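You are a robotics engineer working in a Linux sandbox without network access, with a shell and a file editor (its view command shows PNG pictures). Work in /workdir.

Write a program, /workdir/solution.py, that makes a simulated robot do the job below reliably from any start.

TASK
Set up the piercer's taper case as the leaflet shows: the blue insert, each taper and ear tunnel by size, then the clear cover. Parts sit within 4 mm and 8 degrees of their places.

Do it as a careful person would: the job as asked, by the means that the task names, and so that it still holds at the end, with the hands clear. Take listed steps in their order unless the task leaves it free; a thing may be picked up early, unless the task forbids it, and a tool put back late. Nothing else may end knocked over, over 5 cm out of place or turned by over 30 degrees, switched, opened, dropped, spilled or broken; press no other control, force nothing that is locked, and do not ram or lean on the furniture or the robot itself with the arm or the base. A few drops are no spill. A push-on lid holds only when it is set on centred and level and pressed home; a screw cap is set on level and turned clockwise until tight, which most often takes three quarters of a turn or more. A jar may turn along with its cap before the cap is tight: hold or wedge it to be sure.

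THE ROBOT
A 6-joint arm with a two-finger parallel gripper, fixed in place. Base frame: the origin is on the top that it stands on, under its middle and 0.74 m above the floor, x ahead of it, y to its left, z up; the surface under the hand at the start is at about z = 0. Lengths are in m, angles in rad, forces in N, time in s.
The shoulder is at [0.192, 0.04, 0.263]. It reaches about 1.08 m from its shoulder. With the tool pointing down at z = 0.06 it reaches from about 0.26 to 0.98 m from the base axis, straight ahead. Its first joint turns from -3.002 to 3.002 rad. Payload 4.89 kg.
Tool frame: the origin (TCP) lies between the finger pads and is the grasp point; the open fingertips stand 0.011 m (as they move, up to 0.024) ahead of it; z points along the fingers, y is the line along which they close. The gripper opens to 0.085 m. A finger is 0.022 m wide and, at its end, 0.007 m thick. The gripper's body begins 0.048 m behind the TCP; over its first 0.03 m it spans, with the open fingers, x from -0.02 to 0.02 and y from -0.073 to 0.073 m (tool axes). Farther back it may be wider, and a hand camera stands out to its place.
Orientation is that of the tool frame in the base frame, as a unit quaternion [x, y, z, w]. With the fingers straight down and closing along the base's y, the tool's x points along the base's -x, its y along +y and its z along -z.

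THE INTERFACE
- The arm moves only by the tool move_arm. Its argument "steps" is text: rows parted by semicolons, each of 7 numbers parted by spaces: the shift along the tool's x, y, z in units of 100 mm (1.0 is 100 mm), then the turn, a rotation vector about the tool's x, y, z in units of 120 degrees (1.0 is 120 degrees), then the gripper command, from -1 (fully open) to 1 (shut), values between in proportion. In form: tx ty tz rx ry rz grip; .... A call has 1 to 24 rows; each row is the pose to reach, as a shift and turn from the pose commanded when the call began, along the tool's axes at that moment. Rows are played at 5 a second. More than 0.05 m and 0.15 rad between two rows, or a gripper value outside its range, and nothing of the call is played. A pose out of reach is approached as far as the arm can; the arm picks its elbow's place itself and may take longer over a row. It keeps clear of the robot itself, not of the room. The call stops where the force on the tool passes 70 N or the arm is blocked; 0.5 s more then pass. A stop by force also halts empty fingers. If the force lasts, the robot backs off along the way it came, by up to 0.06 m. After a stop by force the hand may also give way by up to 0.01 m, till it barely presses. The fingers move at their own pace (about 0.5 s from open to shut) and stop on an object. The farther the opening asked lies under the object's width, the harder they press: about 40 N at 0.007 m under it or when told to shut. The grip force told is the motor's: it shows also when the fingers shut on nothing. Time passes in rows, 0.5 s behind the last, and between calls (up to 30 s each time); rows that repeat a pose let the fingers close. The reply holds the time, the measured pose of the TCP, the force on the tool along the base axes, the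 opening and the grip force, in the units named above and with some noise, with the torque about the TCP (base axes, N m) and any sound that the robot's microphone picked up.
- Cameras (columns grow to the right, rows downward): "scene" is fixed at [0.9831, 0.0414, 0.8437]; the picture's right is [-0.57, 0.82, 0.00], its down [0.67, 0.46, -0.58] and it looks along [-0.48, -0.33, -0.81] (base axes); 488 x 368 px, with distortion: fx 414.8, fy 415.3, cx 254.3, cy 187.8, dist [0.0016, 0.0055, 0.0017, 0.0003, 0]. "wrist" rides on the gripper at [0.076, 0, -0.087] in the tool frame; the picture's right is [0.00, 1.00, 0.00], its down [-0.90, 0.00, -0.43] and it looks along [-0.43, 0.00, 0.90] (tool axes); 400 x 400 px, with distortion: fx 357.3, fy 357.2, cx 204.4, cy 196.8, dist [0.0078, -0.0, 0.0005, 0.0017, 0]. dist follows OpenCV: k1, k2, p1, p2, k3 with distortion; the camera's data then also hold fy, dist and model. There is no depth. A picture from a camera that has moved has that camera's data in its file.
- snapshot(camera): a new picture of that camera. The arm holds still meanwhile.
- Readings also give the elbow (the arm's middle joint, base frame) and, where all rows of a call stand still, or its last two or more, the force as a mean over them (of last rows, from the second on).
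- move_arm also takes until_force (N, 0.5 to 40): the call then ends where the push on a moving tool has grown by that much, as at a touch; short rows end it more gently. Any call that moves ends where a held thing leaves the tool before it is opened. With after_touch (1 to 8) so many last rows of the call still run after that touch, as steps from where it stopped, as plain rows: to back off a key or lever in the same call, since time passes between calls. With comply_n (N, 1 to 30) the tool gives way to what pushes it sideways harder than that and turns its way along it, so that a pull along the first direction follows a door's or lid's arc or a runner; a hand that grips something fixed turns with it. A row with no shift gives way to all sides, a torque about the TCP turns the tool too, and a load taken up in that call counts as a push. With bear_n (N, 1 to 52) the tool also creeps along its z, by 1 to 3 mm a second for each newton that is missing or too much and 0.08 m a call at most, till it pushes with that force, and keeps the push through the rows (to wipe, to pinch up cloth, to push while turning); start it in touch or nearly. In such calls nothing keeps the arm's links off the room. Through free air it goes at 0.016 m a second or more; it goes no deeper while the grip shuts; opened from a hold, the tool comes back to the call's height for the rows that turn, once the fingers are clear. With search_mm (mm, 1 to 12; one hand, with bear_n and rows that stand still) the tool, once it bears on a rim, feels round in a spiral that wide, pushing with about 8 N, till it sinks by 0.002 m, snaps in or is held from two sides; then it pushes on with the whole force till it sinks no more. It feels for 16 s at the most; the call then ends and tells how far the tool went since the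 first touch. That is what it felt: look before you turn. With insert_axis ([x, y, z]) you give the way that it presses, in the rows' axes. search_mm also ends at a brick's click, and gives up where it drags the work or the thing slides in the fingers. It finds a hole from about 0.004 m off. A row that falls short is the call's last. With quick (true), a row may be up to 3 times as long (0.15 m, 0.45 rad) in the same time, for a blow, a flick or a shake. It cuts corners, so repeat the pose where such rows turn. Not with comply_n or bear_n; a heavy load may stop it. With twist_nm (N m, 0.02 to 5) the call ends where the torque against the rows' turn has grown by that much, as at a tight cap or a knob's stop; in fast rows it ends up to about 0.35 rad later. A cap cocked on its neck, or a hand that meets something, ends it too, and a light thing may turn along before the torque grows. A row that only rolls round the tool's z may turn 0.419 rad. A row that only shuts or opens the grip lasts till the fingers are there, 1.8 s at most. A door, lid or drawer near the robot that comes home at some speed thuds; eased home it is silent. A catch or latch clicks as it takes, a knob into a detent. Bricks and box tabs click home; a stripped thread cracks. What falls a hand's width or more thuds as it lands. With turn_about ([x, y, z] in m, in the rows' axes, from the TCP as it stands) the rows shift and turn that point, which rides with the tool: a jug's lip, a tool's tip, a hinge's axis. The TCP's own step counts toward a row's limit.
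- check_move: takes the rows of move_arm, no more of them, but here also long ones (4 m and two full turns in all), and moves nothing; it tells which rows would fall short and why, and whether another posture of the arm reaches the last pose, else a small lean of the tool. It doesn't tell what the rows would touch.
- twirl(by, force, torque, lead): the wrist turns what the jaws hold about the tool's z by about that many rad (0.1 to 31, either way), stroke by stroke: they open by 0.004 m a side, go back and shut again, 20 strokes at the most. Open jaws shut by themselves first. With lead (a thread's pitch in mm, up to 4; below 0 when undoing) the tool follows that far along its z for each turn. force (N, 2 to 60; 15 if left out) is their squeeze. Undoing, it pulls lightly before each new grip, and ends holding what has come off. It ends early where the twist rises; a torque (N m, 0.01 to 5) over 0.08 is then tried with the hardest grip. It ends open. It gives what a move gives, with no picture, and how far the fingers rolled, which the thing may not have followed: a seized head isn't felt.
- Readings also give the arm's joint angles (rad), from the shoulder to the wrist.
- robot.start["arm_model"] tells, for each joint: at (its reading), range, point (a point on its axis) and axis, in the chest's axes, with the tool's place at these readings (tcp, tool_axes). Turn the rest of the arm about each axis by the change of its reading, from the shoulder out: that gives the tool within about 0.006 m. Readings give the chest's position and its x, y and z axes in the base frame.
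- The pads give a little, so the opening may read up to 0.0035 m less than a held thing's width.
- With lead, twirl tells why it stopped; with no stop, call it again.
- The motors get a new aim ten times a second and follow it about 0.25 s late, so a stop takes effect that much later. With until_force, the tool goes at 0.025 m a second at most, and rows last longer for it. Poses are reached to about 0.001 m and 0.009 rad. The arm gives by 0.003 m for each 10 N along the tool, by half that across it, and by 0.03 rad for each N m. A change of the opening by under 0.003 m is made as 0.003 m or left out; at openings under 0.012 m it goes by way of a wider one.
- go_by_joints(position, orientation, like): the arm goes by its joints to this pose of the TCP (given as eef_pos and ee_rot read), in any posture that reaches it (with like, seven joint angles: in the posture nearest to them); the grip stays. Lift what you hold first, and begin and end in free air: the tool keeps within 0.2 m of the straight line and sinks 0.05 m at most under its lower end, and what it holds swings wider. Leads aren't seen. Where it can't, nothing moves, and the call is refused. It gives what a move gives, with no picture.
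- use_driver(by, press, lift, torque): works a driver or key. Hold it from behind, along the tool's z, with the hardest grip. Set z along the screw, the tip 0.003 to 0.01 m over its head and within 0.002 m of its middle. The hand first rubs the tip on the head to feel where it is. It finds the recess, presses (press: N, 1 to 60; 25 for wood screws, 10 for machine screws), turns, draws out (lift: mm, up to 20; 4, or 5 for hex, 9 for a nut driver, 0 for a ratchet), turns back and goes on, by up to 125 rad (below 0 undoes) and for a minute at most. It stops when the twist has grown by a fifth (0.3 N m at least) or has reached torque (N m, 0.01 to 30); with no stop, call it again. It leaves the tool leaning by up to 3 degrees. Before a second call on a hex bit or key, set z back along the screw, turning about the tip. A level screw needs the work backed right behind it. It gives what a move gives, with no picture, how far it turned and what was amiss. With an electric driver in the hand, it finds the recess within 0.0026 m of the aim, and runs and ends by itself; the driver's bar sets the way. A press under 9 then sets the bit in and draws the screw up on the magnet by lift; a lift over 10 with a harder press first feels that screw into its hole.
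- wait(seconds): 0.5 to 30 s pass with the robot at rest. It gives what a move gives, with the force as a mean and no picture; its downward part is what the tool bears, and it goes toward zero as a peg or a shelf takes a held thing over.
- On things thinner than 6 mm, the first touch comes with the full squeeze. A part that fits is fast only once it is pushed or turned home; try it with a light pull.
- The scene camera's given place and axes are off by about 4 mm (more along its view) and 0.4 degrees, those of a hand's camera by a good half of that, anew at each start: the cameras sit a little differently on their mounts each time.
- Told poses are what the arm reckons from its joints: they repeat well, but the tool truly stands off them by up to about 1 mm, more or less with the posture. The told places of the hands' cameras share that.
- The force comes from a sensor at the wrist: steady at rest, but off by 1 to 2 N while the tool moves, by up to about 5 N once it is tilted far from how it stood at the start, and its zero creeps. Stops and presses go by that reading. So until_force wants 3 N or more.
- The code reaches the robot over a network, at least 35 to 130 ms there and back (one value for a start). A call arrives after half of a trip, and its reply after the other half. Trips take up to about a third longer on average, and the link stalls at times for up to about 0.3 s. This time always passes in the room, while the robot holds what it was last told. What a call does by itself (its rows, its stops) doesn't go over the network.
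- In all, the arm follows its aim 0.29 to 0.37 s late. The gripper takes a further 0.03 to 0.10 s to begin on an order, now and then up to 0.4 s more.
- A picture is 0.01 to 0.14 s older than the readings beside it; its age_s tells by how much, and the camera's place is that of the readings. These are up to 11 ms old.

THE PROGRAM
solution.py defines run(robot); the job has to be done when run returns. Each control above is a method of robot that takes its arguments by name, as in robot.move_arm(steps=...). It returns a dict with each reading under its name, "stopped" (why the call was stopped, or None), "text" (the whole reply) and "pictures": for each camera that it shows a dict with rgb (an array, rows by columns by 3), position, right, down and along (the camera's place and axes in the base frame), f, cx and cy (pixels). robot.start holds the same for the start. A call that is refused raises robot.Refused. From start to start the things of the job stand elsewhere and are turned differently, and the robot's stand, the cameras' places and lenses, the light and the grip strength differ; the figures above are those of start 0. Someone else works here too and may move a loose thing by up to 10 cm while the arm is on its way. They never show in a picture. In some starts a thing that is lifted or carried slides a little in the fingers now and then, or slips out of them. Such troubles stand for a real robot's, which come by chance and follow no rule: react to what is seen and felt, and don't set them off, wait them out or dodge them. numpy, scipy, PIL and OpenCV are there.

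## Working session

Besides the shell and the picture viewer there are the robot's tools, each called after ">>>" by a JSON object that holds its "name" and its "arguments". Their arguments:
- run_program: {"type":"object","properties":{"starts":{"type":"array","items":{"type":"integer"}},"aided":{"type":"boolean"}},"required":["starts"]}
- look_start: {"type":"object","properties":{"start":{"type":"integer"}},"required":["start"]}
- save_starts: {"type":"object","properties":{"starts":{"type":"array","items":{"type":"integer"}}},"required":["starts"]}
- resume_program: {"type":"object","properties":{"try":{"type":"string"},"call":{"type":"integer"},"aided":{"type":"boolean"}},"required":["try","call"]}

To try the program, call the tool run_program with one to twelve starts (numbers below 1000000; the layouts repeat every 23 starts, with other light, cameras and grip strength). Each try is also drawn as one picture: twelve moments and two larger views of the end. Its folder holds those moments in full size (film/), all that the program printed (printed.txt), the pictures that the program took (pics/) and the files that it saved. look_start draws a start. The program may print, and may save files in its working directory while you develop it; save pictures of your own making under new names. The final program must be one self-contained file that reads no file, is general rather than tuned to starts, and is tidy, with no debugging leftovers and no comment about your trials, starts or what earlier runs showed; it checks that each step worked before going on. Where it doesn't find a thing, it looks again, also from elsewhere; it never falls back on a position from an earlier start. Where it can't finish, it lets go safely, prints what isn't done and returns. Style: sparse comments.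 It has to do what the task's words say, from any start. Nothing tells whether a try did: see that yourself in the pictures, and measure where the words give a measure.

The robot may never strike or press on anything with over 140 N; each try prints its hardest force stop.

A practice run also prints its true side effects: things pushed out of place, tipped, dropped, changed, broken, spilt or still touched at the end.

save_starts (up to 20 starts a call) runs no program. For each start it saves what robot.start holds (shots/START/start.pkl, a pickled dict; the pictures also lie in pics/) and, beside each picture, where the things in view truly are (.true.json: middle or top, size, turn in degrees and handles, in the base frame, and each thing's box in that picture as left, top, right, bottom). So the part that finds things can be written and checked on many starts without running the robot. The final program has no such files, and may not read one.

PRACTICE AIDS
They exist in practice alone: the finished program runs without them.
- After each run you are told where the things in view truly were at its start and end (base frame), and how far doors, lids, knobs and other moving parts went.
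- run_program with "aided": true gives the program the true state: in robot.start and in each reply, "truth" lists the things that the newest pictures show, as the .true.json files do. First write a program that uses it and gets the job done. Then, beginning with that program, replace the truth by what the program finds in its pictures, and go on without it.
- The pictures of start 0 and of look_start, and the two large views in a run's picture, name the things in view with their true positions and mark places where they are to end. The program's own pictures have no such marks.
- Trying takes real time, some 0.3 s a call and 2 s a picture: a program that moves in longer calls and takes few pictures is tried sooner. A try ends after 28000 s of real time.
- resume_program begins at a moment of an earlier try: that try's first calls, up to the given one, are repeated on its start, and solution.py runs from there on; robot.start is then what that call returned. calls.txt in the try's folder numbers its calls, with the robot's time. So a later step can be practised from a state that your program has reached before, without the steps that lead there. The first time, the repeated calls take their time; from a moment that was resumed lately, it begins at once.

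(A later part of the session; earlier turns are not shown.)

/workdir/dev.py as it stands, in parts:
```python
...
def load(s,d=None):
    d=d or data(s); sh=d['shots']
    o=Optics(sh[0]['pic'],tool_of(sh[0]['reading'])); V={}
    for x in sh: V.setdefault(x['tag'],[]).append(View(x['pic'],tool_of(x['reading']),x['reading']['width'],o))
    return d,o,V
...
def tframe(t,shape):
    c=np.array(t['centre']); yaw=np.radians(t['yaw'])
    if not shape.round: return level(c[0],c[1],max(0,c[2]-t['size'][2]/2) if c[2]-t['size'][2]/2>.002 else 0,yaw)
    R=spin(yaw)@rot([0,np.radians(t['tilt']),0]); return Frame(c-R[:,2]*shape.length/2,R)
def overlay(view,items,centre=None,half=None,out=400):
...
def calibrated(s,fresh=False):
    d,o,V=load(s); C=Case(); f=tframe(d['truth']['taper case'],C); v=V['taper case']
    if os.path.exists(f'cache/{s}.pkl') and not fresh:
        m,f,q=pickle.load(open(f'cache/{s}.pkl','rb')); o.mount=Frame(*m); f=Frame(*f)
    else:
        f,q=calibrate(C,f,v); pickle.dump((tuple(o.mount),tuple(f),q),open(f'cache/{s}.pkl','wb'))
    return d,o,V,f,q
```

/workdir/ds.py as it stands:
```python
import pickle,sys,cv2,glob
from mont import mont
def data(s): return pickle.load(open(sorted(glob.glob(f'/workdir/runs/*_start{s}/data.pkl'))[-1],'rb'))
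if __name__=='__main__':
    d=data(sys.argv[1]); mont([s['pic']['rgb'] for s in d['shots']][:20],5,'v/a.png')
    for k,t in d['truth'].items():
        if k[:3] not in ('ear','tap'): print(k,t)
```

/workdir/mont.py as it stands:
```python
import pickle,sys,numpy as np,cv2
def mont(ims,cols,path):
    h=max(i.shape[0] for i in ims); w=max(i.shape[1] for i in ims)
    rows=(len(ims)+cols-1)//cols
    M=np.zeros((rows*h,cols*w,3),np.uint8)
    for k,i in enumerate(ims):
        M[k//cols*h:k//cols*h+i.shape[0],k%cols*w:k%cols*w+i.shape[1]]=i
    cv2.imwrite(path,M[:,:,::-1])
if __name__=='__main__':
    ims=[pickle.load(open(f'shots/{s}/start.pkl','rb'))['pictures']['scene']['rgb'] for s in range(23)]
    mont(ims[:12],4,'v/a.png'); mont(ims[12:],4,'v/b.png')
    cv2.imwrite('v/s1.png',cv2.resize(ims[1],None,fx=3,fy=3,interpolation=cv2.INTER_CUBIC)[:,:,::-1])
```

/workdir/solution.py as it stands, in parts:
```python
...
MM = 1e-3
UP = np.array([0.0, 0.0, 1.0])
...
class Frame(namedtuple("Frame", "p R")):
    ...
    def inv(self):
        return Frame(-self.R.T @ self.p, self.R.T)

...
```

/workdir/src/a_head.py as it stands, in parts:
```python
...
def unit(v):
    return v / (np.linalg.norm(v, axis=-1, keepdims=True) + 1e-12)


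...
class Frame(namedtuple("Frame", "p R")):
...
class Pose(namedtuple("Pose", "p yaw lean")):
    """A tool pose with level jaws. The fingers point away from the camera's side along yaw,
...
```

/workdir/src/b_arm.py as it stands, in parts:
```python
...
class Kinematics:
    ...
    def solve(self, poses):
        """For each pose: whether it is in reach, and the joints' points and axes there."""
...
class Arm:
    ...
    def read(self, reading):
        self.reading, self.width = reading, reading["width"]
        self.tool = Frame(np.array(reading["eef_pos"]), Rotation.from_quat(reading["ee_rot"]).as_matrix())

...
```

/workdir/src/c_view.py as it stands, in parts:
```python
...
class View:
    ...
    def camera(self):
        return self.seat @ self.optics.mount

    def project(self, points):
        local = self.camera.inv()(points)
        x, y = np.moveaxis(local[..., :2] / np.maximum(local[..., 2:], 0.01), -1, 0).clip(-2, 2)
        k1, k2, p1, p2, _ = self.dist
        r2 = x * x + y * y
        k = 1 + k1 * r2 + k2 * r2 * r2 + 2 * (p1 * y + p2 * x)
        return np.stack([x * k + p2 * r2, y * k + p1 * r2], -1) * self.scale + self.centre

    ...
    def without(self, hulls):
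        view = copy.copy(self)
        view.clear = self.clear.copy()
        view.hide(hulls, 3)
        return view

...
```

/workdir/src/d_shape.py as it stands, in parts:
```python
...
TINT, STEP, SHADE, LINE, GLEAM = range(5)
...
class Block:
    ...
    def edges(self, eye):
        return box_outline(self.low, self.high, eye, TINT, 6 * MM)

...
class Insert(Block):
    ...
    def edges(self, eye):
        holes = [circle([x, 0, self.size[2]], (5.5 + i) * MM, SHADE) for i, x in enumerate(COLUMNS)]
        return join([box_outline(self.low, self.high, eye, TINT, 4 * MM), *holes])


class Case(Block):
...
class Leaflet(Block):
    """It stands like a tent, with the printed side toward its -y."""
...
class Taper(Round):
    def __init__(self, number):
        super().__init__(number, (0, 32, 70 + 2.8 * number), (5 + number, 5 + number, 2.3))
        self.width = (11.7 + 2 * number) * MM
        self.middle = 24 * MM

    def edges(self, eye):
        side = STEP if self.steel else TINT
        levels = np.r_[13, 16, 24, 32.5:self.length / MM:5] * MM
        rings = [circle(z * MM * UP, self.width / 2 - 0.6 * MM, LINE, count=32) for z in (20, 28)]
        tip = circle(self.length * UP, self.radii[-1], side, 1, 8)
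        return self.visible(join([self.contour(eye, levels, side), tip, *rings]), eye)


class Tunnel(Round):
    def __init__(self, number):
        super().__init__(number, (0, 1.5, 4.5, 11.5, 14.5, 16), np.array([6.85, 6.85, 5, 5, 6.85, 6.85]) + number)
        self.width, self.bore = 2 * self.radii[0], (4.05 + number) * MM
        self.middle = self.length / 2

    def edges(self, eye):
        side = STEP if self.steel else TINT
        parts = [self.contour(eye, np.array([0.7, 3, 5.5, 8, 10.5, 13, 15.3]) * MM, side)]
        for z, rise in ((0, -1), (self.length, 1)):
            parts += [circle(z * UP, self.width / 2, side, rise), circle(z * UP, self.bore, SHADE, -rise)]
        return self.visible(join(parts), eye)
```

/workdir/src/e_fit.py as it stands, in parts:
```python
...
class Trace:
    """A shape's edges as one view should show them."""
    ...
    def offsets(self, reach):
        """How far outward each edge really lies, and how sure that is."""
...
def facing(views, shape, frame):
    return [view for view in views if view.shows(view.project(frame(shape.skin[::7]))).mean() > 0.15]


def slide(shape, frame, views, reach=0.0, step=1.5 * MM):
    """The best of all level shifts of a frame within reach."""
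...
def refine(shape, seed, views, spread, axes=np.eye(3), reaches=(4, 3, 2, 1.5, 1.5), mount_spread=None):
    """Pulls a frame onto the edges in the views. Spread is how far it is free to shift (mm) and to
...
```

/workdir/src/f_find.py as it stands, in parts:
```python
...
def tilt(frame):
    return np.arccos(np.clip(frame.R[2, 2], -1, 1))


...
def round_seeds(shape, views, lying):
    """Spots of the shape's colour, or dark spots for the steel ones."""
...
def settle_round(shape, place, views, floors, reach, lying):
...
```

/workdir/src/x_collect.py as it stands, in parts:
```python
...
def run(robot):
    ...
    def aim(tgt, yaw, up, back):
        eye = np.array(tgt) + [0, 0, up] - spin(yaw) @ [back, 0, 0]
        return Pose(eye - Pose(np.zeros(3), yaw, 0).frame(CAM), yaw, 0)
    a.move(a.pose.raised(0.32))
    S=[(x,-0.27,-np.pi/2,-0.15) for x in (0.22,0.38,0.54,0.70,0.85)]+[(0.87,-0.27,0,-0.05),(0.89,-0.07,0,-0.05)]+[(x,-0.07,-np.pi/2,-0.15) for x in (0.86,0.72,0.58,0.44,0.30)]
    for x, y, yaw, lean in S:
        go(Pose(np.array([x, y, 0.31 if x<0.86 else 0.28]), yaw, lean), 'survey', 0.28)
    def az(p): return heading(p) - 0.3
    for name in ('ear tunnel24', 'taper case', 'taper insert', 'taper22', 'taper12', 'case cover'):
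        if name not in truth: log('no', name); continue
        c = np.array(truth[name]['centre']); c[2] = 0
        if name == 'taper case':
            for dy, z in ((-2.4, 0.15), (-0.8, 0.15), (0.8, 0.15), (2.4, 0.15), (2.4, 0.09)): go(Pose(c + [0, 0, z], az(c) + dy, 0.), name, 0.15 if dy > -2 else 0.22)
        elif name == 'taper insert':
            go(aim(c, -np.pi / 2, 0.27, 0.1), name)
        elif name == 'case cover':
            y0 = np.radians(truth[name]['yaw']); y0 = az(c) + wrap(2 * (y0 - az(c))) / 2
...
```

```bash
cd /workdir && cat > t2.py <<'E'
from dev import *
SH={'leaflet':Leaflet(),'taper insert':Insert(),'taper case':Case()}
for s in map(int,sys.argv[1:]):
    d,o,V,f,q=calibrated(s); v=V['survey']; t0=time.time()
    for n,sh in SH.items():
        g=tframe(d['truth'][n],sh)
        if n!='taper case': v=[w.without([g(sh.hull)]) for w in v]
    print(s)
    for cls,nm,base in ((Taper,'taper',12),(Tunnel,'ear tunnel',14)):
        for i in range(6):
            sh=cls(i); t=d['truth'].get(nm+str(base+2*i))
            if t is None: print('  missing',nm,i); continue
            c=np.array(t['centre']); good=[];bad=[]; first=None
            for lying in (0,1):
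                for k,p in enumerate(round_seeds(sh,v,lying)):
                    g,q=settle_round(sh,p,v,[3*MM],(21 if lying and cls is Taper else 6)*MM,lying)
                    e=np.linalg.norm(g(sh.length/2*UP)-c)*1e3; dt=np.degrees(tilt(g)); dt=min(dt,180-dt)
                    (good if e<6 and abs(dt-t['tilt'])<30 else bad).append((round(float(q),2),lying,k,round(float(e),1),round(float(dt))))
            print('  ',nm[:3],i,'tilt',t['tilt'],max(good,default=None),'bad',max(bad,default=None),'' if good and max(good)>max(bad,default=(0,)) else '<<<<<<')
    print(time.time()-t0)
E
python3 t2.py 47 55 64
```

```text
47
   tap 0 tilt 0 (0.32, 0, 1, 3.8, 1) bad (0.08, 1, 4, 819.5, 90) 
   tap 1 tilt 0 None bad (0.36, 0, 1, 6.3, 0) <<<<<<
   tap 2 tilt 0 None bad (0.27, 0, 0, 6.2, 1) <<<<<<
   tap 3 tilt 0 (0.36, 0, 1, 4.6, 1) bad (0.14, 1, 4, 580.2, 88) 
   tap 4 tilt 0 (0.32, 0, 0, 3.7, 0) bad (0.1, 1, 4, 757.1, 89) 
   tap 5 tilt 0 None bad (0.37, 1, 6, 798.3, 85) <<<<<<
   ear 0 tilt 0 (0.62, 0, 0, 2.9, 21) bad (0.29, 0, 1, 476.6, 23) 
   ear 1 tilt 90 (0.59, 1, 0, 1.3, 85) bad (0.33, 1, 3, 451.3, 84) 
   ear 2 tilt 0 (0.63, 0, 0, 1.2, 12) bad (0.27, 1, 2, 591.7, 89) 
   ear 3 tilt 90 (0.64, 1, 0, 0.4, 88) bad (0.35, 0, 0, 4.4, 35) 
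   ear 4 tilt 21 (0.69, 0, 3, 0.8, 25) bad (0.36, 1, 2, 2.1, 86) 
   ear 5 tilt 0 (0.79, 0, 3, 1.7, 5) bad (0.59, 0, 2, 395.1, 8) 
64.48934316635132
55
   tap 0 tilt 0 (0.36, 0, 1, 3.8, 1) bad (0.03, 1, 3, 45.9, 84) 
   tap 1 tilt 0 (0.43, 0, 1, 5.1, 1) bad (0.11, 1, 3, 638.9, 90) 
   tap 2 tilt 0 (0.46, 0, 0, 1.1, 3) bad (0.32, 0, 4, 7.2, 1) 
   tap 3 tilt 0 (0.49, 0, 0, 2.3, 1) bad (0.05, 1, 4, 496.2, 90) 
   tap 4 tilt 0 (0.5, 0, 0, 2.4, 0) bad (0.21, 1, 2, 777.6, 87) 
   tap 5 tilt 90 (0.68, 1, 0, 1.3, 86) bad (0.39, 0, 10, 172.2, 1) 
   ear 0 tilt 0 (0.68, 0, 0, 3.0, 20) bad (0.26, 0, 1, 497.9, 22) 
   ear 1 tilt 0 (0.83, 0, 0, 2.0, 6) bad (0.49, 1, 0, 5.2, 89) 
   ear 2 tilt 0 (0.65, 0, 1, 1.8, 3) bad (0.28, 0, 0, 590.2, 20) 
   ear 3 tilt 0 (0.84, 0, 1, 1.2, 1) bad (0.32, 1, 1, 1.3, 88) 
   ear 4 tilt 0 (0.82, 0, 4, 1.3, 5) bad (0.37, 1, 4, 1.0, 89) 
   ear 5 tilt 0 (0.8, 0, 4, 1.2, 3) bad (0.66, 0, 7, 196.2, 11) 
77.31751608848572
64
   tap 0 tilt 0 (0.34, 0, 1, 3.5, 2) bad (0.19, 1, 2, 976.3, 86) 
   tap 1 tilt 0 (0.43, 0, 0, 0.8, 2) bad (0.29, 1, 1, 652.0, 89) 
   tap 2 tilt 0 (0.4, 0, 1, 3.0, 4) bad (0.2, 0, 3, 6.3, 2) 
   tap 3 tilt 0 (0.52, 0, 0, 3.9, 2) bad (0.2, 1, 2, 1006.1, 89) 
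   tap 4 tilt 0 (0.52, 0, 0, 1.6, 1) bad (0.19, 1, 3, 753.2, 90) 
   tap 5 tilt 0 (0.36, 0, 7, 0.8, 0) bad (0.4, 1, 8, 842.8, 87) <<<<<<
   ear 0 tilt 0 (0.76, 0, 1, 1.8, 1) bad (0.49, 0, 0, 573.1, 28) 
   ear 1 tilt 0 (0.77, 0, 0, 1.2, 4) bad (0.43, 1, 2, 366.7, 83) 
   ear 2 tilt 90 (0.39, 1, 0, 0.8, 88) bad (0.3, 1, 1, 701.9, 78) 
   ear 3 tilt 23 (0.79, 0, 4, 0.4, 24) bad (0.43, 1, 2, 372.8, 80) 
   ear 4 tilt 22 (0.66, 0, 0, 0.3, 27) bad (0.42, 1, 0, 2.0, 87) 
   ear 5 tilt 0 (0.78, 0, 2, 0.9, 1) bad (0.61, 1, 11, 86.8, 86) 
48.963767290115356
```

```bash
cd /workdir && cat > t1.py <<'E'
from dev import *
ims=[]
d,o,V,f,q=calibrated(47)
def show(sh,n,views,half,spread=(3,3,3,8,8,8)):
    t=d['truth'][n]; g=tframe(t,sh)
    if t['tilt']: g,q=settle_round(sh,t['centre'],views,[.003],.004,t['tilt']>60)
    else: g,q=refine(sh,g,views,spread)
    print(n,round(q,2),(g(sh.length/2*UP)-t['centre'])*1e3,np.degrees(tilt(g)),[round(slide(sh,g,[w]).quality,2) for w in views])
    return [overlay(w,[(sh,g)],g(sh.length/2*UP),half,320) for w in views[:2]]
ims+=show(Taper(0),'taper12',V['taper12'],55)
ims+=show(Taper(3),'taper18',facing(V['taper12'][1:]+V['survey'],Taper(3),tframe(d['truth']['taper18'],Taper(3))),50)
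ims+=show(Taper(5),'taper22',V['taper22'],55)
ims+=show(Tunnel(1),'ear tunnel16',V['ear tunnel16'],20)
ims+=show(Tunnel(3),'ear tunnel20',V['ear tunnel20'],22)
ims+=show(Tunnel(4),'ear tunnel22',V['ear tunnel22'],25)
ims+=show(Tunnel(5),'ear tunnel24',V['ear tunnel24'],35)
d,o,V=load(0,pickle.load(open('runs/007_start0/data.pkl','rb')))
for i in (0,4): 
    w=V[f'tunnel{i} open'][0]; c=w.tool([0,0,.018]); ims.append(overlay(w,[],c,45,320))
for i in (0,5): 
    w=V[f'taper{i} open'][0]; c=w.tool([0,0,.018]); ims.append(overlay(w,[],c,60,320))
mont(ims,6,'v/a.png')
E
python3 t1.py
```

```text
taper12 0.64 [0.03 0.91 0.98] 1.249533400794284 [np.float64(0.53), np.float64(0.62)]
taper18 0.47 [-0.27  0.77  0.94] 2.250360900600428 [np.float64(0.62), np.float64(0.23), np.float64(0.17), np.float64(0.32), np.float64(0.43), np.float64(0.33), np.float64(0.42)]
taper22 0.51 [-0.46  0.47  1.17] 0.3067353739199208 [np.float64(0.4), np.float64(0.52)]
ear tunnel16 0.7 [-0.11  0.15  0.85] 87.97016668704295 [np.float64(0.63), np.float64(0.61)]
ear tunnel20 0.68 [ 0.13 -0.03 -0.09] 90.81809536564548 [np.float64(0.66), np.float64(0.55)]
ear tunnel22 0.64 [0.38 0.15 0.47] 25.29717988404986 [np.float64(0.59), np.float64(0.54)]
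ear tunnel24 0.68 [0.06 0.47 0.57] 2.4561499460619975 [np.float64(0.74), np.float64(0.47)]
```

View /workdir/v/a.png

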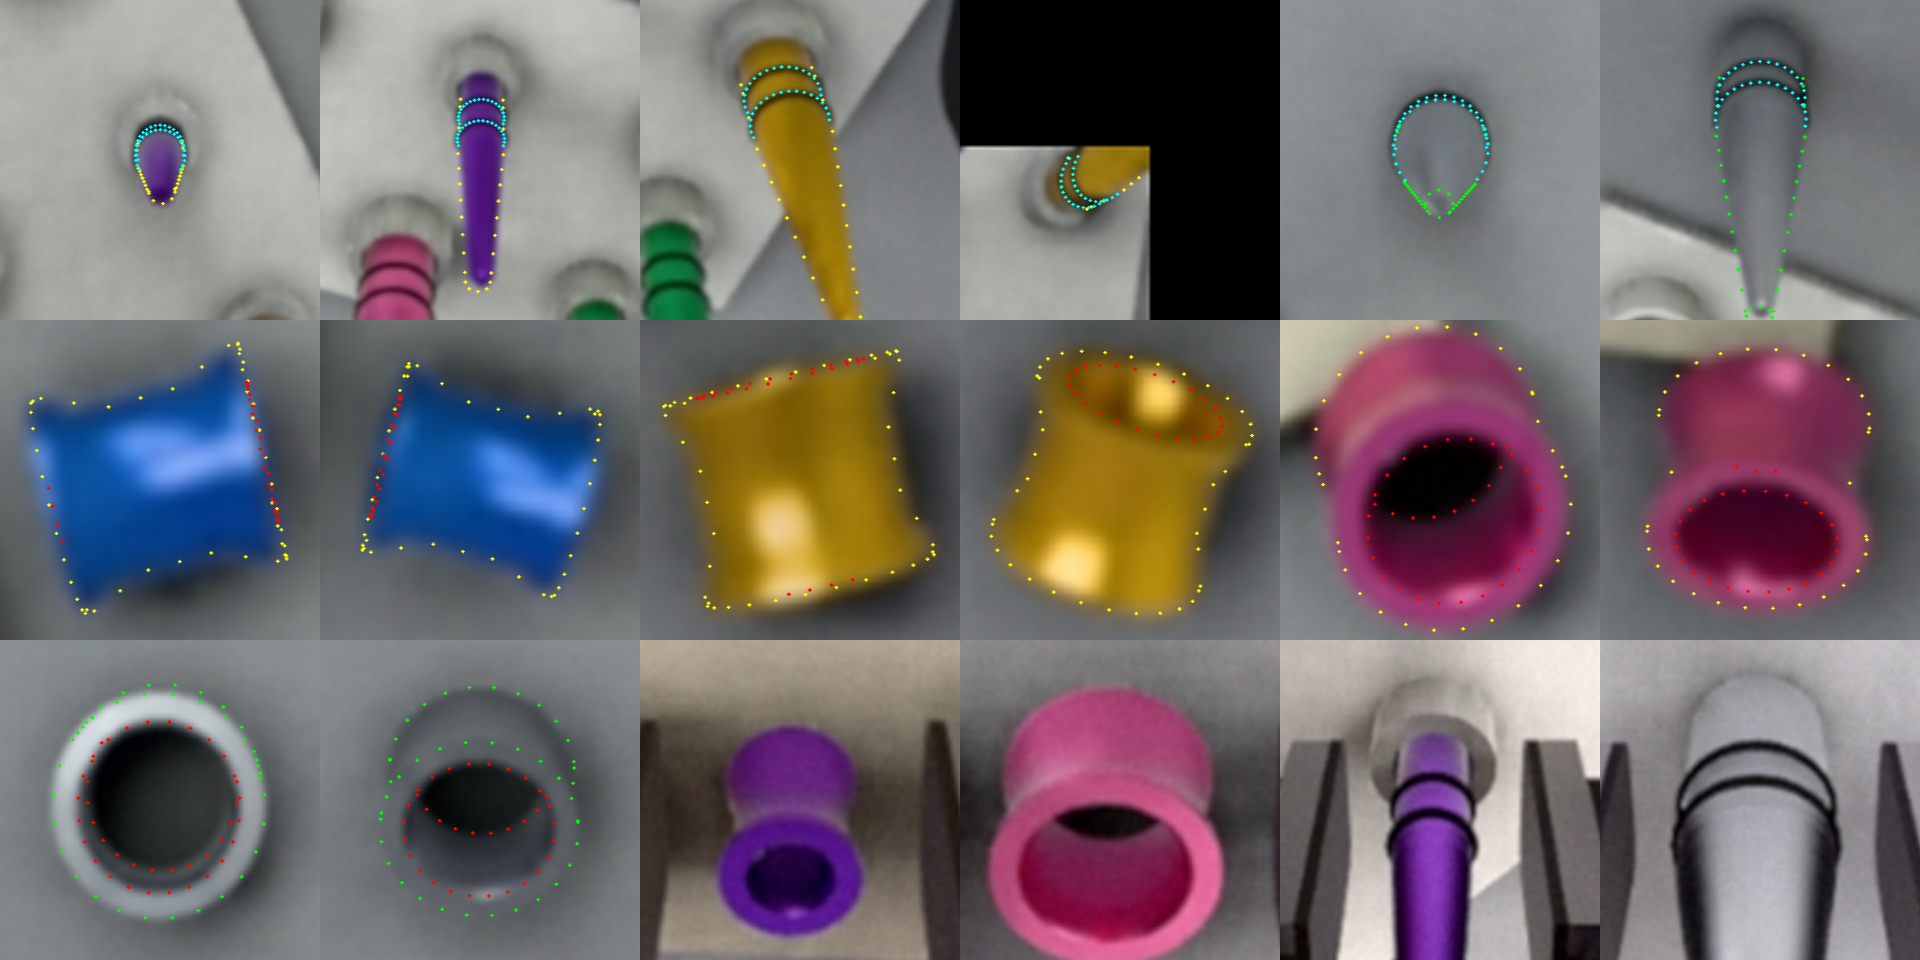

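```bash
cd /workdir && python3 - <<'E'
s=open('src/d_shape.py').read()
s=s.replace("(0, 1.5, 4.5, 11.5, 14.5, 16), np.array([6.85, 6.85, 5, 5, 6.85, 6.85])","(0, 4, 12, 16), np.array([6.85, 5, 5, 6.85])")
s=s.replace("np.array([0.7, 3, 5.5, 8, 10.5, 13, 15.3])","np.array([2, 5, 7, 9, 11, 14])")
s=s.replace("LINE, count=32","LINE").replace("70 + 2.8 * number), (5 + number, 5 + number, 2.3)","69.3 + 2.8 * number), (5 + number, 5 + number, 2.1)")
open('src/d_shape.py','w').write(s)
E
cat > t1.py <<'E'
from dev import *
R={}
for s in S:
    d,o,V,f,q=calibrated(s)
    for n,sh in (('taper12',Taper(0)),('taper22',Taper(5)),('ear tunnel24',Tunnel(5)),('ear tunnel22',Tunnel(4)),('ear tunnel20',Tunnel(3)),('ear tunnel16',Tunnel(1)),('taper insert',Insert())):
        if n not in V: continue
        t=d['truth'][n]; views=V[n]; g=tframe(t,sh)
        if n=='taper insert': views=views+facing(V['taper case']+V['case cover'],sh,g)
        if t['tilt']: g,q=settle_round(sh,t['centre'],views,[.003],.004,t['tilt']>60)
        else:
            g=Frame(np.r_[g.p[:2],.006*round(g.p[2]/.006)],g.R); g2,q=refine(sh,g,views,(3,3,3,0,0,2)); R.setdefault((n,'z'),[]).append(((g2.p-g.p)[2]*1e3,q))
            g,q=refine(sh,g,views,(3,3,0,0,0,2))
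        for w in views:
            T=Trace(sh,g,w); a,b=T.offsets(2); P=g.inv()(T.points); N=T.normals@g.R
            out=unit(P*[1,1,0])
            if n=='taper insert':
                E=sh.edges(g.inv()(w.camera.p)); out=unit(E.outward*[1,1,0])
            for k in range(len(P)):
                z=P[k,2]*1e3; zz=round(z) if T.kinds[k]in(LINE,SHADE) or z<.1 or z>sh.hull[:,2].max()*1e3-.1 else 'side%d'%(z//20 if n[3]=='e' else 0)
                if n=='taper insert': zz=(zz,abs(out[k,0])>.9 and T.kinds[k]==TINT)
                R.setdefault((n if n[0]=='t' or n[-2:]=='24' else 'ear',int(T.kinds[k]),str(zz)),[]).append((N[k]@out[k],N[k,2],a[k]*T.pixel[k]*1e3,b[k]))
for k,v in sorted(R.items(),key=str):
    v=np.array(v)
    if k[1]=='z': print(k,'dz',v[:,0].mean().round(2),v[:,0].std().round(2),'q',v[:,1]); continue
    w=np.sqrt(v[:,3]); x=np.linalg.lstsq(np.r_[v[:,:2]*w[:,None],np.eye(2)*.3],np.r_[v[:,2]*w,0,0],rcond=None)[0]
    print(k,len(v),'dr %.2f dz %.2f w %.2f sd %.2f'%(*x,v[:,3].mean(),np.sqrt(((v[:,2]-v[:,:2]@x)**2*w*w).sum()/(w*w).sum())))
E
python3 t1.py
```

```text
('ear tunnel24', 'z') dz -0.41 0.21 q [0.65 0.7  0.67 0.6  0.67 0.64]
('ear tunnel24', 1, '0') 211 dr 0.07 dz 0.51 w 0.59 sd 0.38
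('ear tunnel24', 1, '16') 408 dr 0.05 dz -0.26 w 0.53 sd 0.27
('ear tunnel24', 1, 'side0') 10 dr 0.40 dz 0.00 w 0.32 sd 0.31
('ear tunnel24', 2, '0') 246 dr -0.15 dz -0.32 w 0.92 sd 0.47
('ear tunnel24', 2, '16') 408 dr -0.21 dz -0.04 w 0.92 sd 0.32
('ear', 0, '0') 307 dr -0.36 dz 0.10 w 0.77 sd 0.29
('ear', 0, '16') 340 dr -0.08 dz -0.10 w 0.76 sd 0.23
('ear', 0, 'side0') 158 dr 0.13 dz -0.24 w 0.80 sd 0.28
('ear', 2, '0') 128 dr -0.03 dz -0.20 w 0.73 sd 0.42
('ear', 2, '16') 433 dr -0.27 dz 0.01 w 0.78 sd 0.38
('taper insert', 'z') dz -0.22 0.46 q [0.91 0.89 0.88 0.85 0.91 0.91 0.85 0.88 0.9  0.89]
('taper insert', 0, "('side0', np.False_)") 228 dr -0.71 dz 0.00 w 0.45 sd 0.49
('taper insert', 0, '(0, np.False_)') 1961 dr -0.76 dz 0.40 w 0.53 sd 0.58
('taper insert', 0, '(0, np.True_)') 162 dr -1.42 dz -0.98 w 0.43 sd 0.52
('taper insert', 0, '(15, np.False_)') 2067 dr -0.32 dz -0.18 w 0.50 sd 0.30
('taper insert', 0, '(15, np.True_)') 522 dr 0.37 dz -1.39 w 0.49 sd 0.37
('taper insert', 2, '(15, np.False_)') 5472 dr -0.48 dz -0.06 w 0.65 sd 0.41
('taper12', 'z') dz 0.98 0.5 q [0.71 0.65 0.68 0.58 0.69 0.61 0.56 0.66 0.68 0.71]
('taper12', 0, '69') 96 dr -0.33 dz -0.52 w 0.74 sd 0.26
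('taper12', 0, 'side0') 80 dr -0.85 dz 0.00 w 0.44 sd 0.22
('taper12', 0, 'side1') 120 dr -0.52 dz 1.84 w 0.69 sd 0.19
('taper12', 0, 'side2') 160 dr -0.21 dz -0.02 w 0.83 sd 0.19
('taper12', 0, 'side3') 80 dr -0.16 dz -0.01 w 0.85 sd 0.23
('taper12', 3, '20') 302 dr 0.06 dz 0.65 w 0.90 sd 0.32
('taper12', 3, '28') 318 dr 0.29 dz 0.99 w 0.87 sd 0.43
('taper22', 'z') dz 1.07 0.58 q [0.57 0.5  0.56 0.47 0.5  0.54 0.54 0.5  0.56]
('taper22', 1, '83') 154 dr -0.40 dz 0.18 w 0.36 sd 0.42
('taper22', 1, 'side0') 80 dr 0.11 dz -0.00 w 0.89 sd 0.56
('taper22', 1, 'side1') 120 dr 0.26 dz -1.83 w 0.51 sd 0.58
('taper22', 1, 'side2') 160 dr 0.01 dz 0.00 w 0.32 sd 0.43
('taper22', 1, 'side3') 160 dr 0.11 dz 0.02 w 0.25 sd 0.37
('taper22', 1, 'side4') 40 dr -0.15 dz -0.02 w 0.27 sd 0.33
('taper22', 3, '20') 275 dr 0.07 dz 0.50 w 0.84 sd 0.37
('taper22', 3, '28') 317 dr 0.45 dz 0.85 w 0.77 sd 0.39
```

```bash
cd /workdir && df -h . | tail -1; ls runs/008_start46/pics | head -5; tail -5 runs/008_start46/calls.txt | cut -c1-200; cat > t1.py <<'E'
from dev import *
d,o,V,f,q=calibrated(47)
K=Kinematics(d['start'])
for p in (Pose(np.array([.7,0,.03]),0,0),Pose(np.array([.6,0,.03]),np.pi-.4,-1.2),Pose(np.array([.6,0,.03]),0,-1.2)):
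    ok,P,A=K.solve([p]); print(ok); print(np.c_[P[0],A[0]])
ims=[]
for s in (47,46):
  d,o,V,f,q=calibrated(s)
  for w in (V['survey'][0],V['survey'][-1]):
    im=(255*(w.rgb/255.)**.45).astype(np.uint8); im=cv2.resize(im,None,fx=1.25,fy=1.25)
    for z,c in ((0,(255,0,0)),(.04,(0,255,0)),(.08,(0,0,255))):
        pts=w.project(np.array([[-.0,-.2,z],[.14,-.2,z],[.14,.1,z]]))*1.25; cv2.polylines(im,[pts.astype(np.int32)],False,c,1)
    ims.append(im)
mont(ims,4,'v/a.png')
E
python3 t1.py
```

```text
/dev/vda        252G  1.8G   80G   3% /
000_scene.json
000_scene.png
000_wrist.json
000_wrist.png
004_wrist.json
56 90.3 s snapshot
57 92.1 s move_arm
58 92.2 s snapshot
59 94.8 s move_arm
60 95.0 s snapshot
[ True]
[[ 0.06  0.    0.26  0.    0.    1.  ]
 [ 0.09  0.14  0.26  0.21  0.98  0.  ]
 [ 0.34 -0.05  0.58  0.21  0.98  0.  ]
 [ 0.58 -0.1   0.27 -0.21 -0.98 -0.  ]
 [ 0.6   0.02  0.27 -0.98  0.21 -0.  ]
 [ 0.7   0.    0.17  0.   -0.   -1.  ]]
[False]
[[ 0.06  0.    0.26  0.    0.    1.  ]
 [ 0.08  0.14  0.26  0.14  0.99  0.  ]
 [ 0.46 -0.05  0.4   0.14  0.99 -0.  ]
 [ 0.34 -0.03  0.02 -0.14 -0.99 -0.  ]
 [ 0.36  0.09  0.02 -0.37  0.05 -0.93]
 [ 0.48  0.05  0.08  0.86 -0.36 -0.36]]
[ True]
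[[ 0.06  0.    0.26  0.    0.    1.  ]
 [ 0.08  0.14  0.26  0.18  0.98  0.  ]
 [ 0.45 -0.06  0.43  0.18  0.98  0.  ]
 [ 0.77 -0.12  0.21 -0.18 -0.98 -0.  ]
 [ 0.79  0.01  0.21 -0.36  0.06  0.93]
 [ 0.73  0.    0.08 -0.93 -0.   -0.36]]
```

View /workdir/v/a.png

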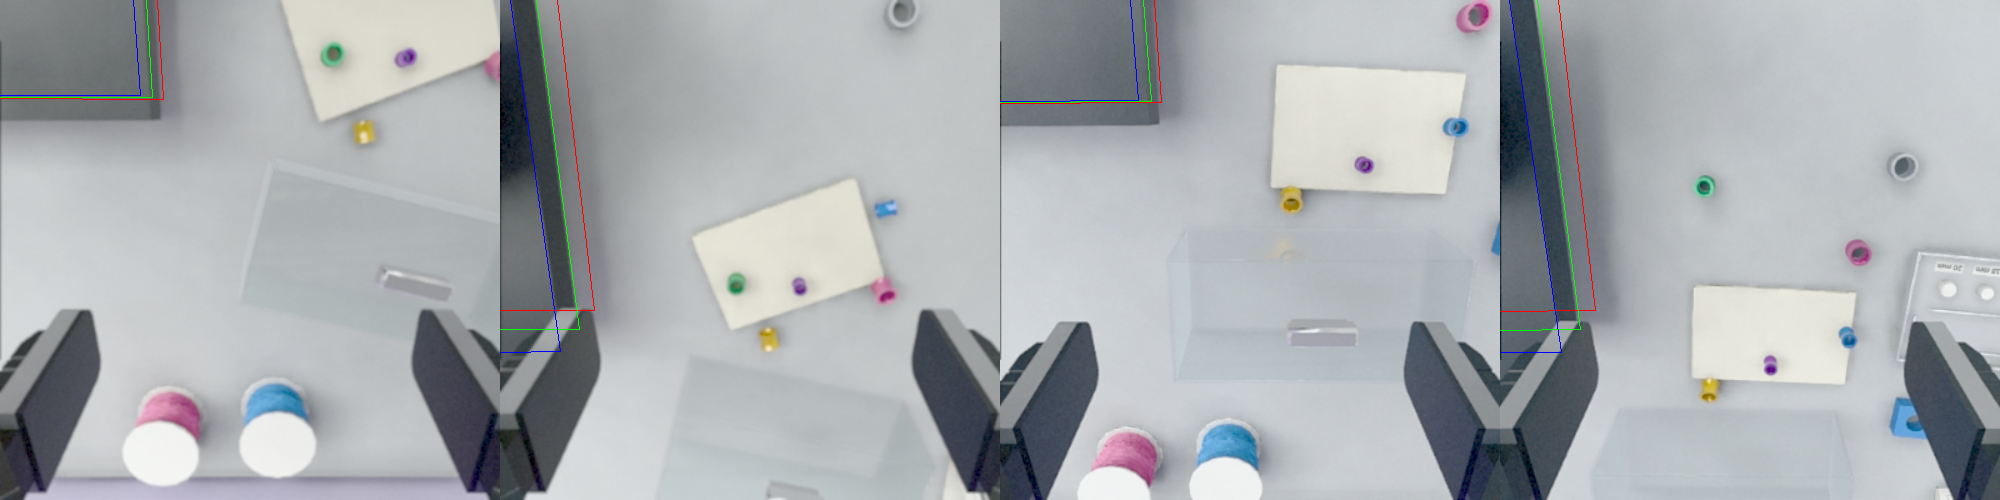

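```bash
cd /workdir && cat src/a_head.py src/b_arm.py
```

```text
"""Sets up the taper case: the insert, six tapers, six ear tunnels, then the cover."""
import copy
from collections import namedtuple

import cv2
import numpy as np
from scipy.spatial import KDTree
from scipy.spatial.transform import Rotation

MM = 1e-3
UP = np.array([0.0, 0.0, 1.0])


class Trouble(Exception):
    """A step did not work."""


def rot(vector):
    return cv2.Rodrigues(np.asarray(vector, float))[0]


def rotvec(matrix):
    return Rotation.from_matrix(matrix).as_rotvec()


def spin(yaw):
    return rot([0.0, 0.0, yaw])


def unit(v):
    return v / (np.linalg.norm(v, axis=-1, keepdims=True) + 1e-12)


def wrap(angle):
    return (angle + np.pi) % (2 * np.pi) - np.pi


def heading(v):
    return np.arctan2(v[1], v[0])


def grid(*axes):
    return np.stack(np.meshgrid(*axes, indexing="ij"), -1).reshape(-1, len(axes))


class Frame(namedtuple("Frame", "p R")):
    def __call__(self, points):
        return np.asarray(points) @ self.R.T + self.p

    def __matmul__(self, other):
        return Frame(self(other.p), self.R @ other.R)

    def inv(self):
        return Frame(-self.R.T @ self.p, self.R.T)

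    def moved(self, shift, turn=(0.0, 0.0, 0.0)):
        return Frame(self.p + shift, rot(turn) @ self.R)


class Pose(namedtuple("Pose", "p yaw lean")):
    """A tool pose with level jaws. The fingers point away from the camera's side along yaw,
    lean tips them that way, and yaw is not wrapped: it tells how far the wrist is wound."""

    @property
    def frame(self):
        return Frame(self.p, spin(self.yaw) @ rot([0.0, np.pi - self.lean, 0.0]))

    def shifted(self, shift):
        return self._replace(p=self.p + shift)

    def raised(self, z):
        return self._replace(p=np.r_[self.p[:2], max(z, self.p[2])])

    def toward(self, other, share):
        return Pose(*(a + share * (b - a) for a, b in zip(self, other)))


# ---------------------------------------------------------------- the arm

FULL_OPENING = 0.085


def fingertip(opening):
    """How far the fingertips stand ahead of the TCP."""
    return np.sqrt(0.0572 ** 2 - (opening / 2 - 0.0058) ** 2) - 0.0332


def hand_boxes(opening):
    """The hand as boxes (low corner, high corner) in the tool frame; the pads come first."""
    y, tip = opening / 2 / MM, fingertip(opening) / MM
    knuckle = 59 + 14 * opening / FULL_OPENING
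    finger = [(11, y, y + 7.5, tip - 38, tip), (8, y + 7, y + 15, tip - 38, tip - 13),
              (13, y + 3, y + 22, tip - 46, tip - 36), (20, y + 1, y + 31, tip - 60, tip - 44),
              (20, min(y, 12), (y + 31 + knuckle) / 2, -52, tip - 56), (20, 0, knuckle, -95, -48)]
    boxes = [((-x, min(s * a, s * b), top), (x, max(s * a, s * b), end))
             for x, a, b, top, end in finger for s in (1, -1)]
    boxes += [((-40, -42, -190), (40, 42, -78)), ((40, -24, -135), (105, 24, -76))]
    return np.array(boxes) * MM


def between(path, stride, turn):
    poses = []
    for a, b in zip(path, path[1:]):
        n = max(np.linalg.norm(b.p - a.p) / stride, np.hypot(b.yaw - a.yaw, b.lean - a.lean) / turn)
        n = max(1, int(np.ceil(n)))
        poses += [a.toward(b, k / n) for k in range(1, n + 1)]
    return poses


class Kinematics:
    ELBOW_RANGE = (0.30, 2.74)

    def __init__(self, start):
        model = start["arm_model"]
        self.joints = [i for i, axis in enumerate(model["axis"]) if np.any(axis)]
        chest = Frame(np.array(start["chest position"]), np.array(start["chest axes"]).T)
        self.at = np.array(model["at"])[self.joints]
        self.axes = unit(np.array(model["axis"])[self.joints] @ chest.R.T)
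        self.points = chest(np.array(model["point"])[self.joints])
        self.tool = chest @ Frame(np.array(model["tcp"]), np.array(model["tool_axes"]).T)
        self.limits = np.array(model["range"])[self.joints] + [0.04, -0.04]
        self.limits[2] = self.ELBOW_RANGE
        self.seed = self.at + 0.0
        self.seed[1:5] = [0.5, 1.9, 2.4, np.pi / 2]

    def forward(self, q):
        R, t = np.tile(np.eye(3), (len(q), 1, 1)), np.zeros((len(q), 3))
        points, axes = [], []
        for axis, point, angle in zip(self.axes, self.points, (q - self.at).T):
            points.append(R @ point + t)
            axes.append(R @ axis)
            R = R @ Rotation.from_rotvec(np.outer(angle, axis)).as_matrix()
            t = points[-1] - R @ point
        return R @ self.tool.p + t, R @ self.tool.R, np.stack(points, 1), np.stack(axes, 1)

    def solve(self, poses):
        """For each pose: whether it is in reach, and the joints' points and axes there."""
        p = np.array([pose.p for pose in poses])
        R = np.array([pose.frame.R for pose in poses])
        wrist = p - 0.24 * R[:, :, 2]
        q = np.tile(self.seed, (len(p), 1))
        q[:, 0] = heading(wrist.T) - np.arcsin(0.13 / np.maximum(np.hypot(*wrist.T[:2]), 0.15))
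        q[:, 5] = q[:, 0] - [pose.yaw for pose in poses]
        for _ in range(14):
            tcp, axes_now, points, axes = self.forward(q)
            error = np.c_[p - tcp, 0.3 * rotvec(R @ axes_now.transpose(0, 2, 1))]
            J = np.concatenate([np.cross(axes, tcp[:, None] - points), 0.3 * axes], 2)
            step = np.linalg.solve(J @ J.transpose(0, 2, 1) + 1e-4 * np.eye(6), J @ error[..., None])[..., 0]
            q += step / np.maximum(1.0, np.abs(step).max(1, keepdims=True) / 0.5)
        ok = (np.linalg.norm(error, axis=1) < MM) & (np.abs(np.sin(q[:, 4])) > 0.3)
        return ok & np.all((q > self.limits[:, 0]) & (q < self.limits[:, 1]), 1), points, axes


class Arm:
    def __init__(self, robot):
        self.robot = robot
        self.kinematics = Kinematics(robot.start)
        self.opening = robot.start["width"]
        self.read(robot.start)

    def read(self, reading):
        self.reading, self.width = reading, reading["width"]
        self.tool = Frame(np.array(reading["eef_pos"]), Rotation.from_quat(reading["ee_rot"]).as_matrix())

    @property
    def pose(self):
        p, R = self.tool
        joints = self.reading["joint angles"]
        wound = joints[0] - joints[-1]
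        yaw = wound + wrap(heading(R[:, 1]) - np.pi / 2 - wound)
        return Pose(p, yaw, np.arctan2(R[:, 2] @ spin(yaw)[:, 0], -R[2, 2]))

    def play(self, frames, **options):
        """Plays up to 24 rows; gives why they were not all reached, or None."""
        grip = np.clip(1 - 2 * self.opening / FULL_OPENING, -1, 1)
        rows = [self.tool.inv() @ frame for frame in frames]
        steps = ";".join(" ".join(f"{v:.6f}" for v in np.r_[row.p * 10, rotvec(row.R) / np.radians(120), grip])
                         for row in rows)
        self.read(self.robot.move_arm(steps=steps, **options))
        return self.reading["stopped"] or ("out of reach" if "out of reach" in self.reading["text"] else None)

    def move(self, *path, stride=0.044, turn=0.135):
        rows = [pose.frame for pose in between([self.pose, *path], stride, turn)]
        for i in range(0, len(rows), 23):
            batch = rows[i:i + 23]
            why = self.play(batch + batch[-1:])
            if why:
                raise Trouble(why)

    def feel(self, pose, force, stride=0.002):
        """Goes toward a pose and tells whether it touched something on the way."""
        stride = max(stride, np.linalg.norm(pose.p - self.tool.p) / 22)
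        rows = [row.frame for row in between([self.pose, pose], stride, 0.135)]
        return self.play(rows + rows[-1:], until_force=force) is not None

    def set_opening(self, opening):
        self.opening = opening
        self.play([self.tool] * 3)
```

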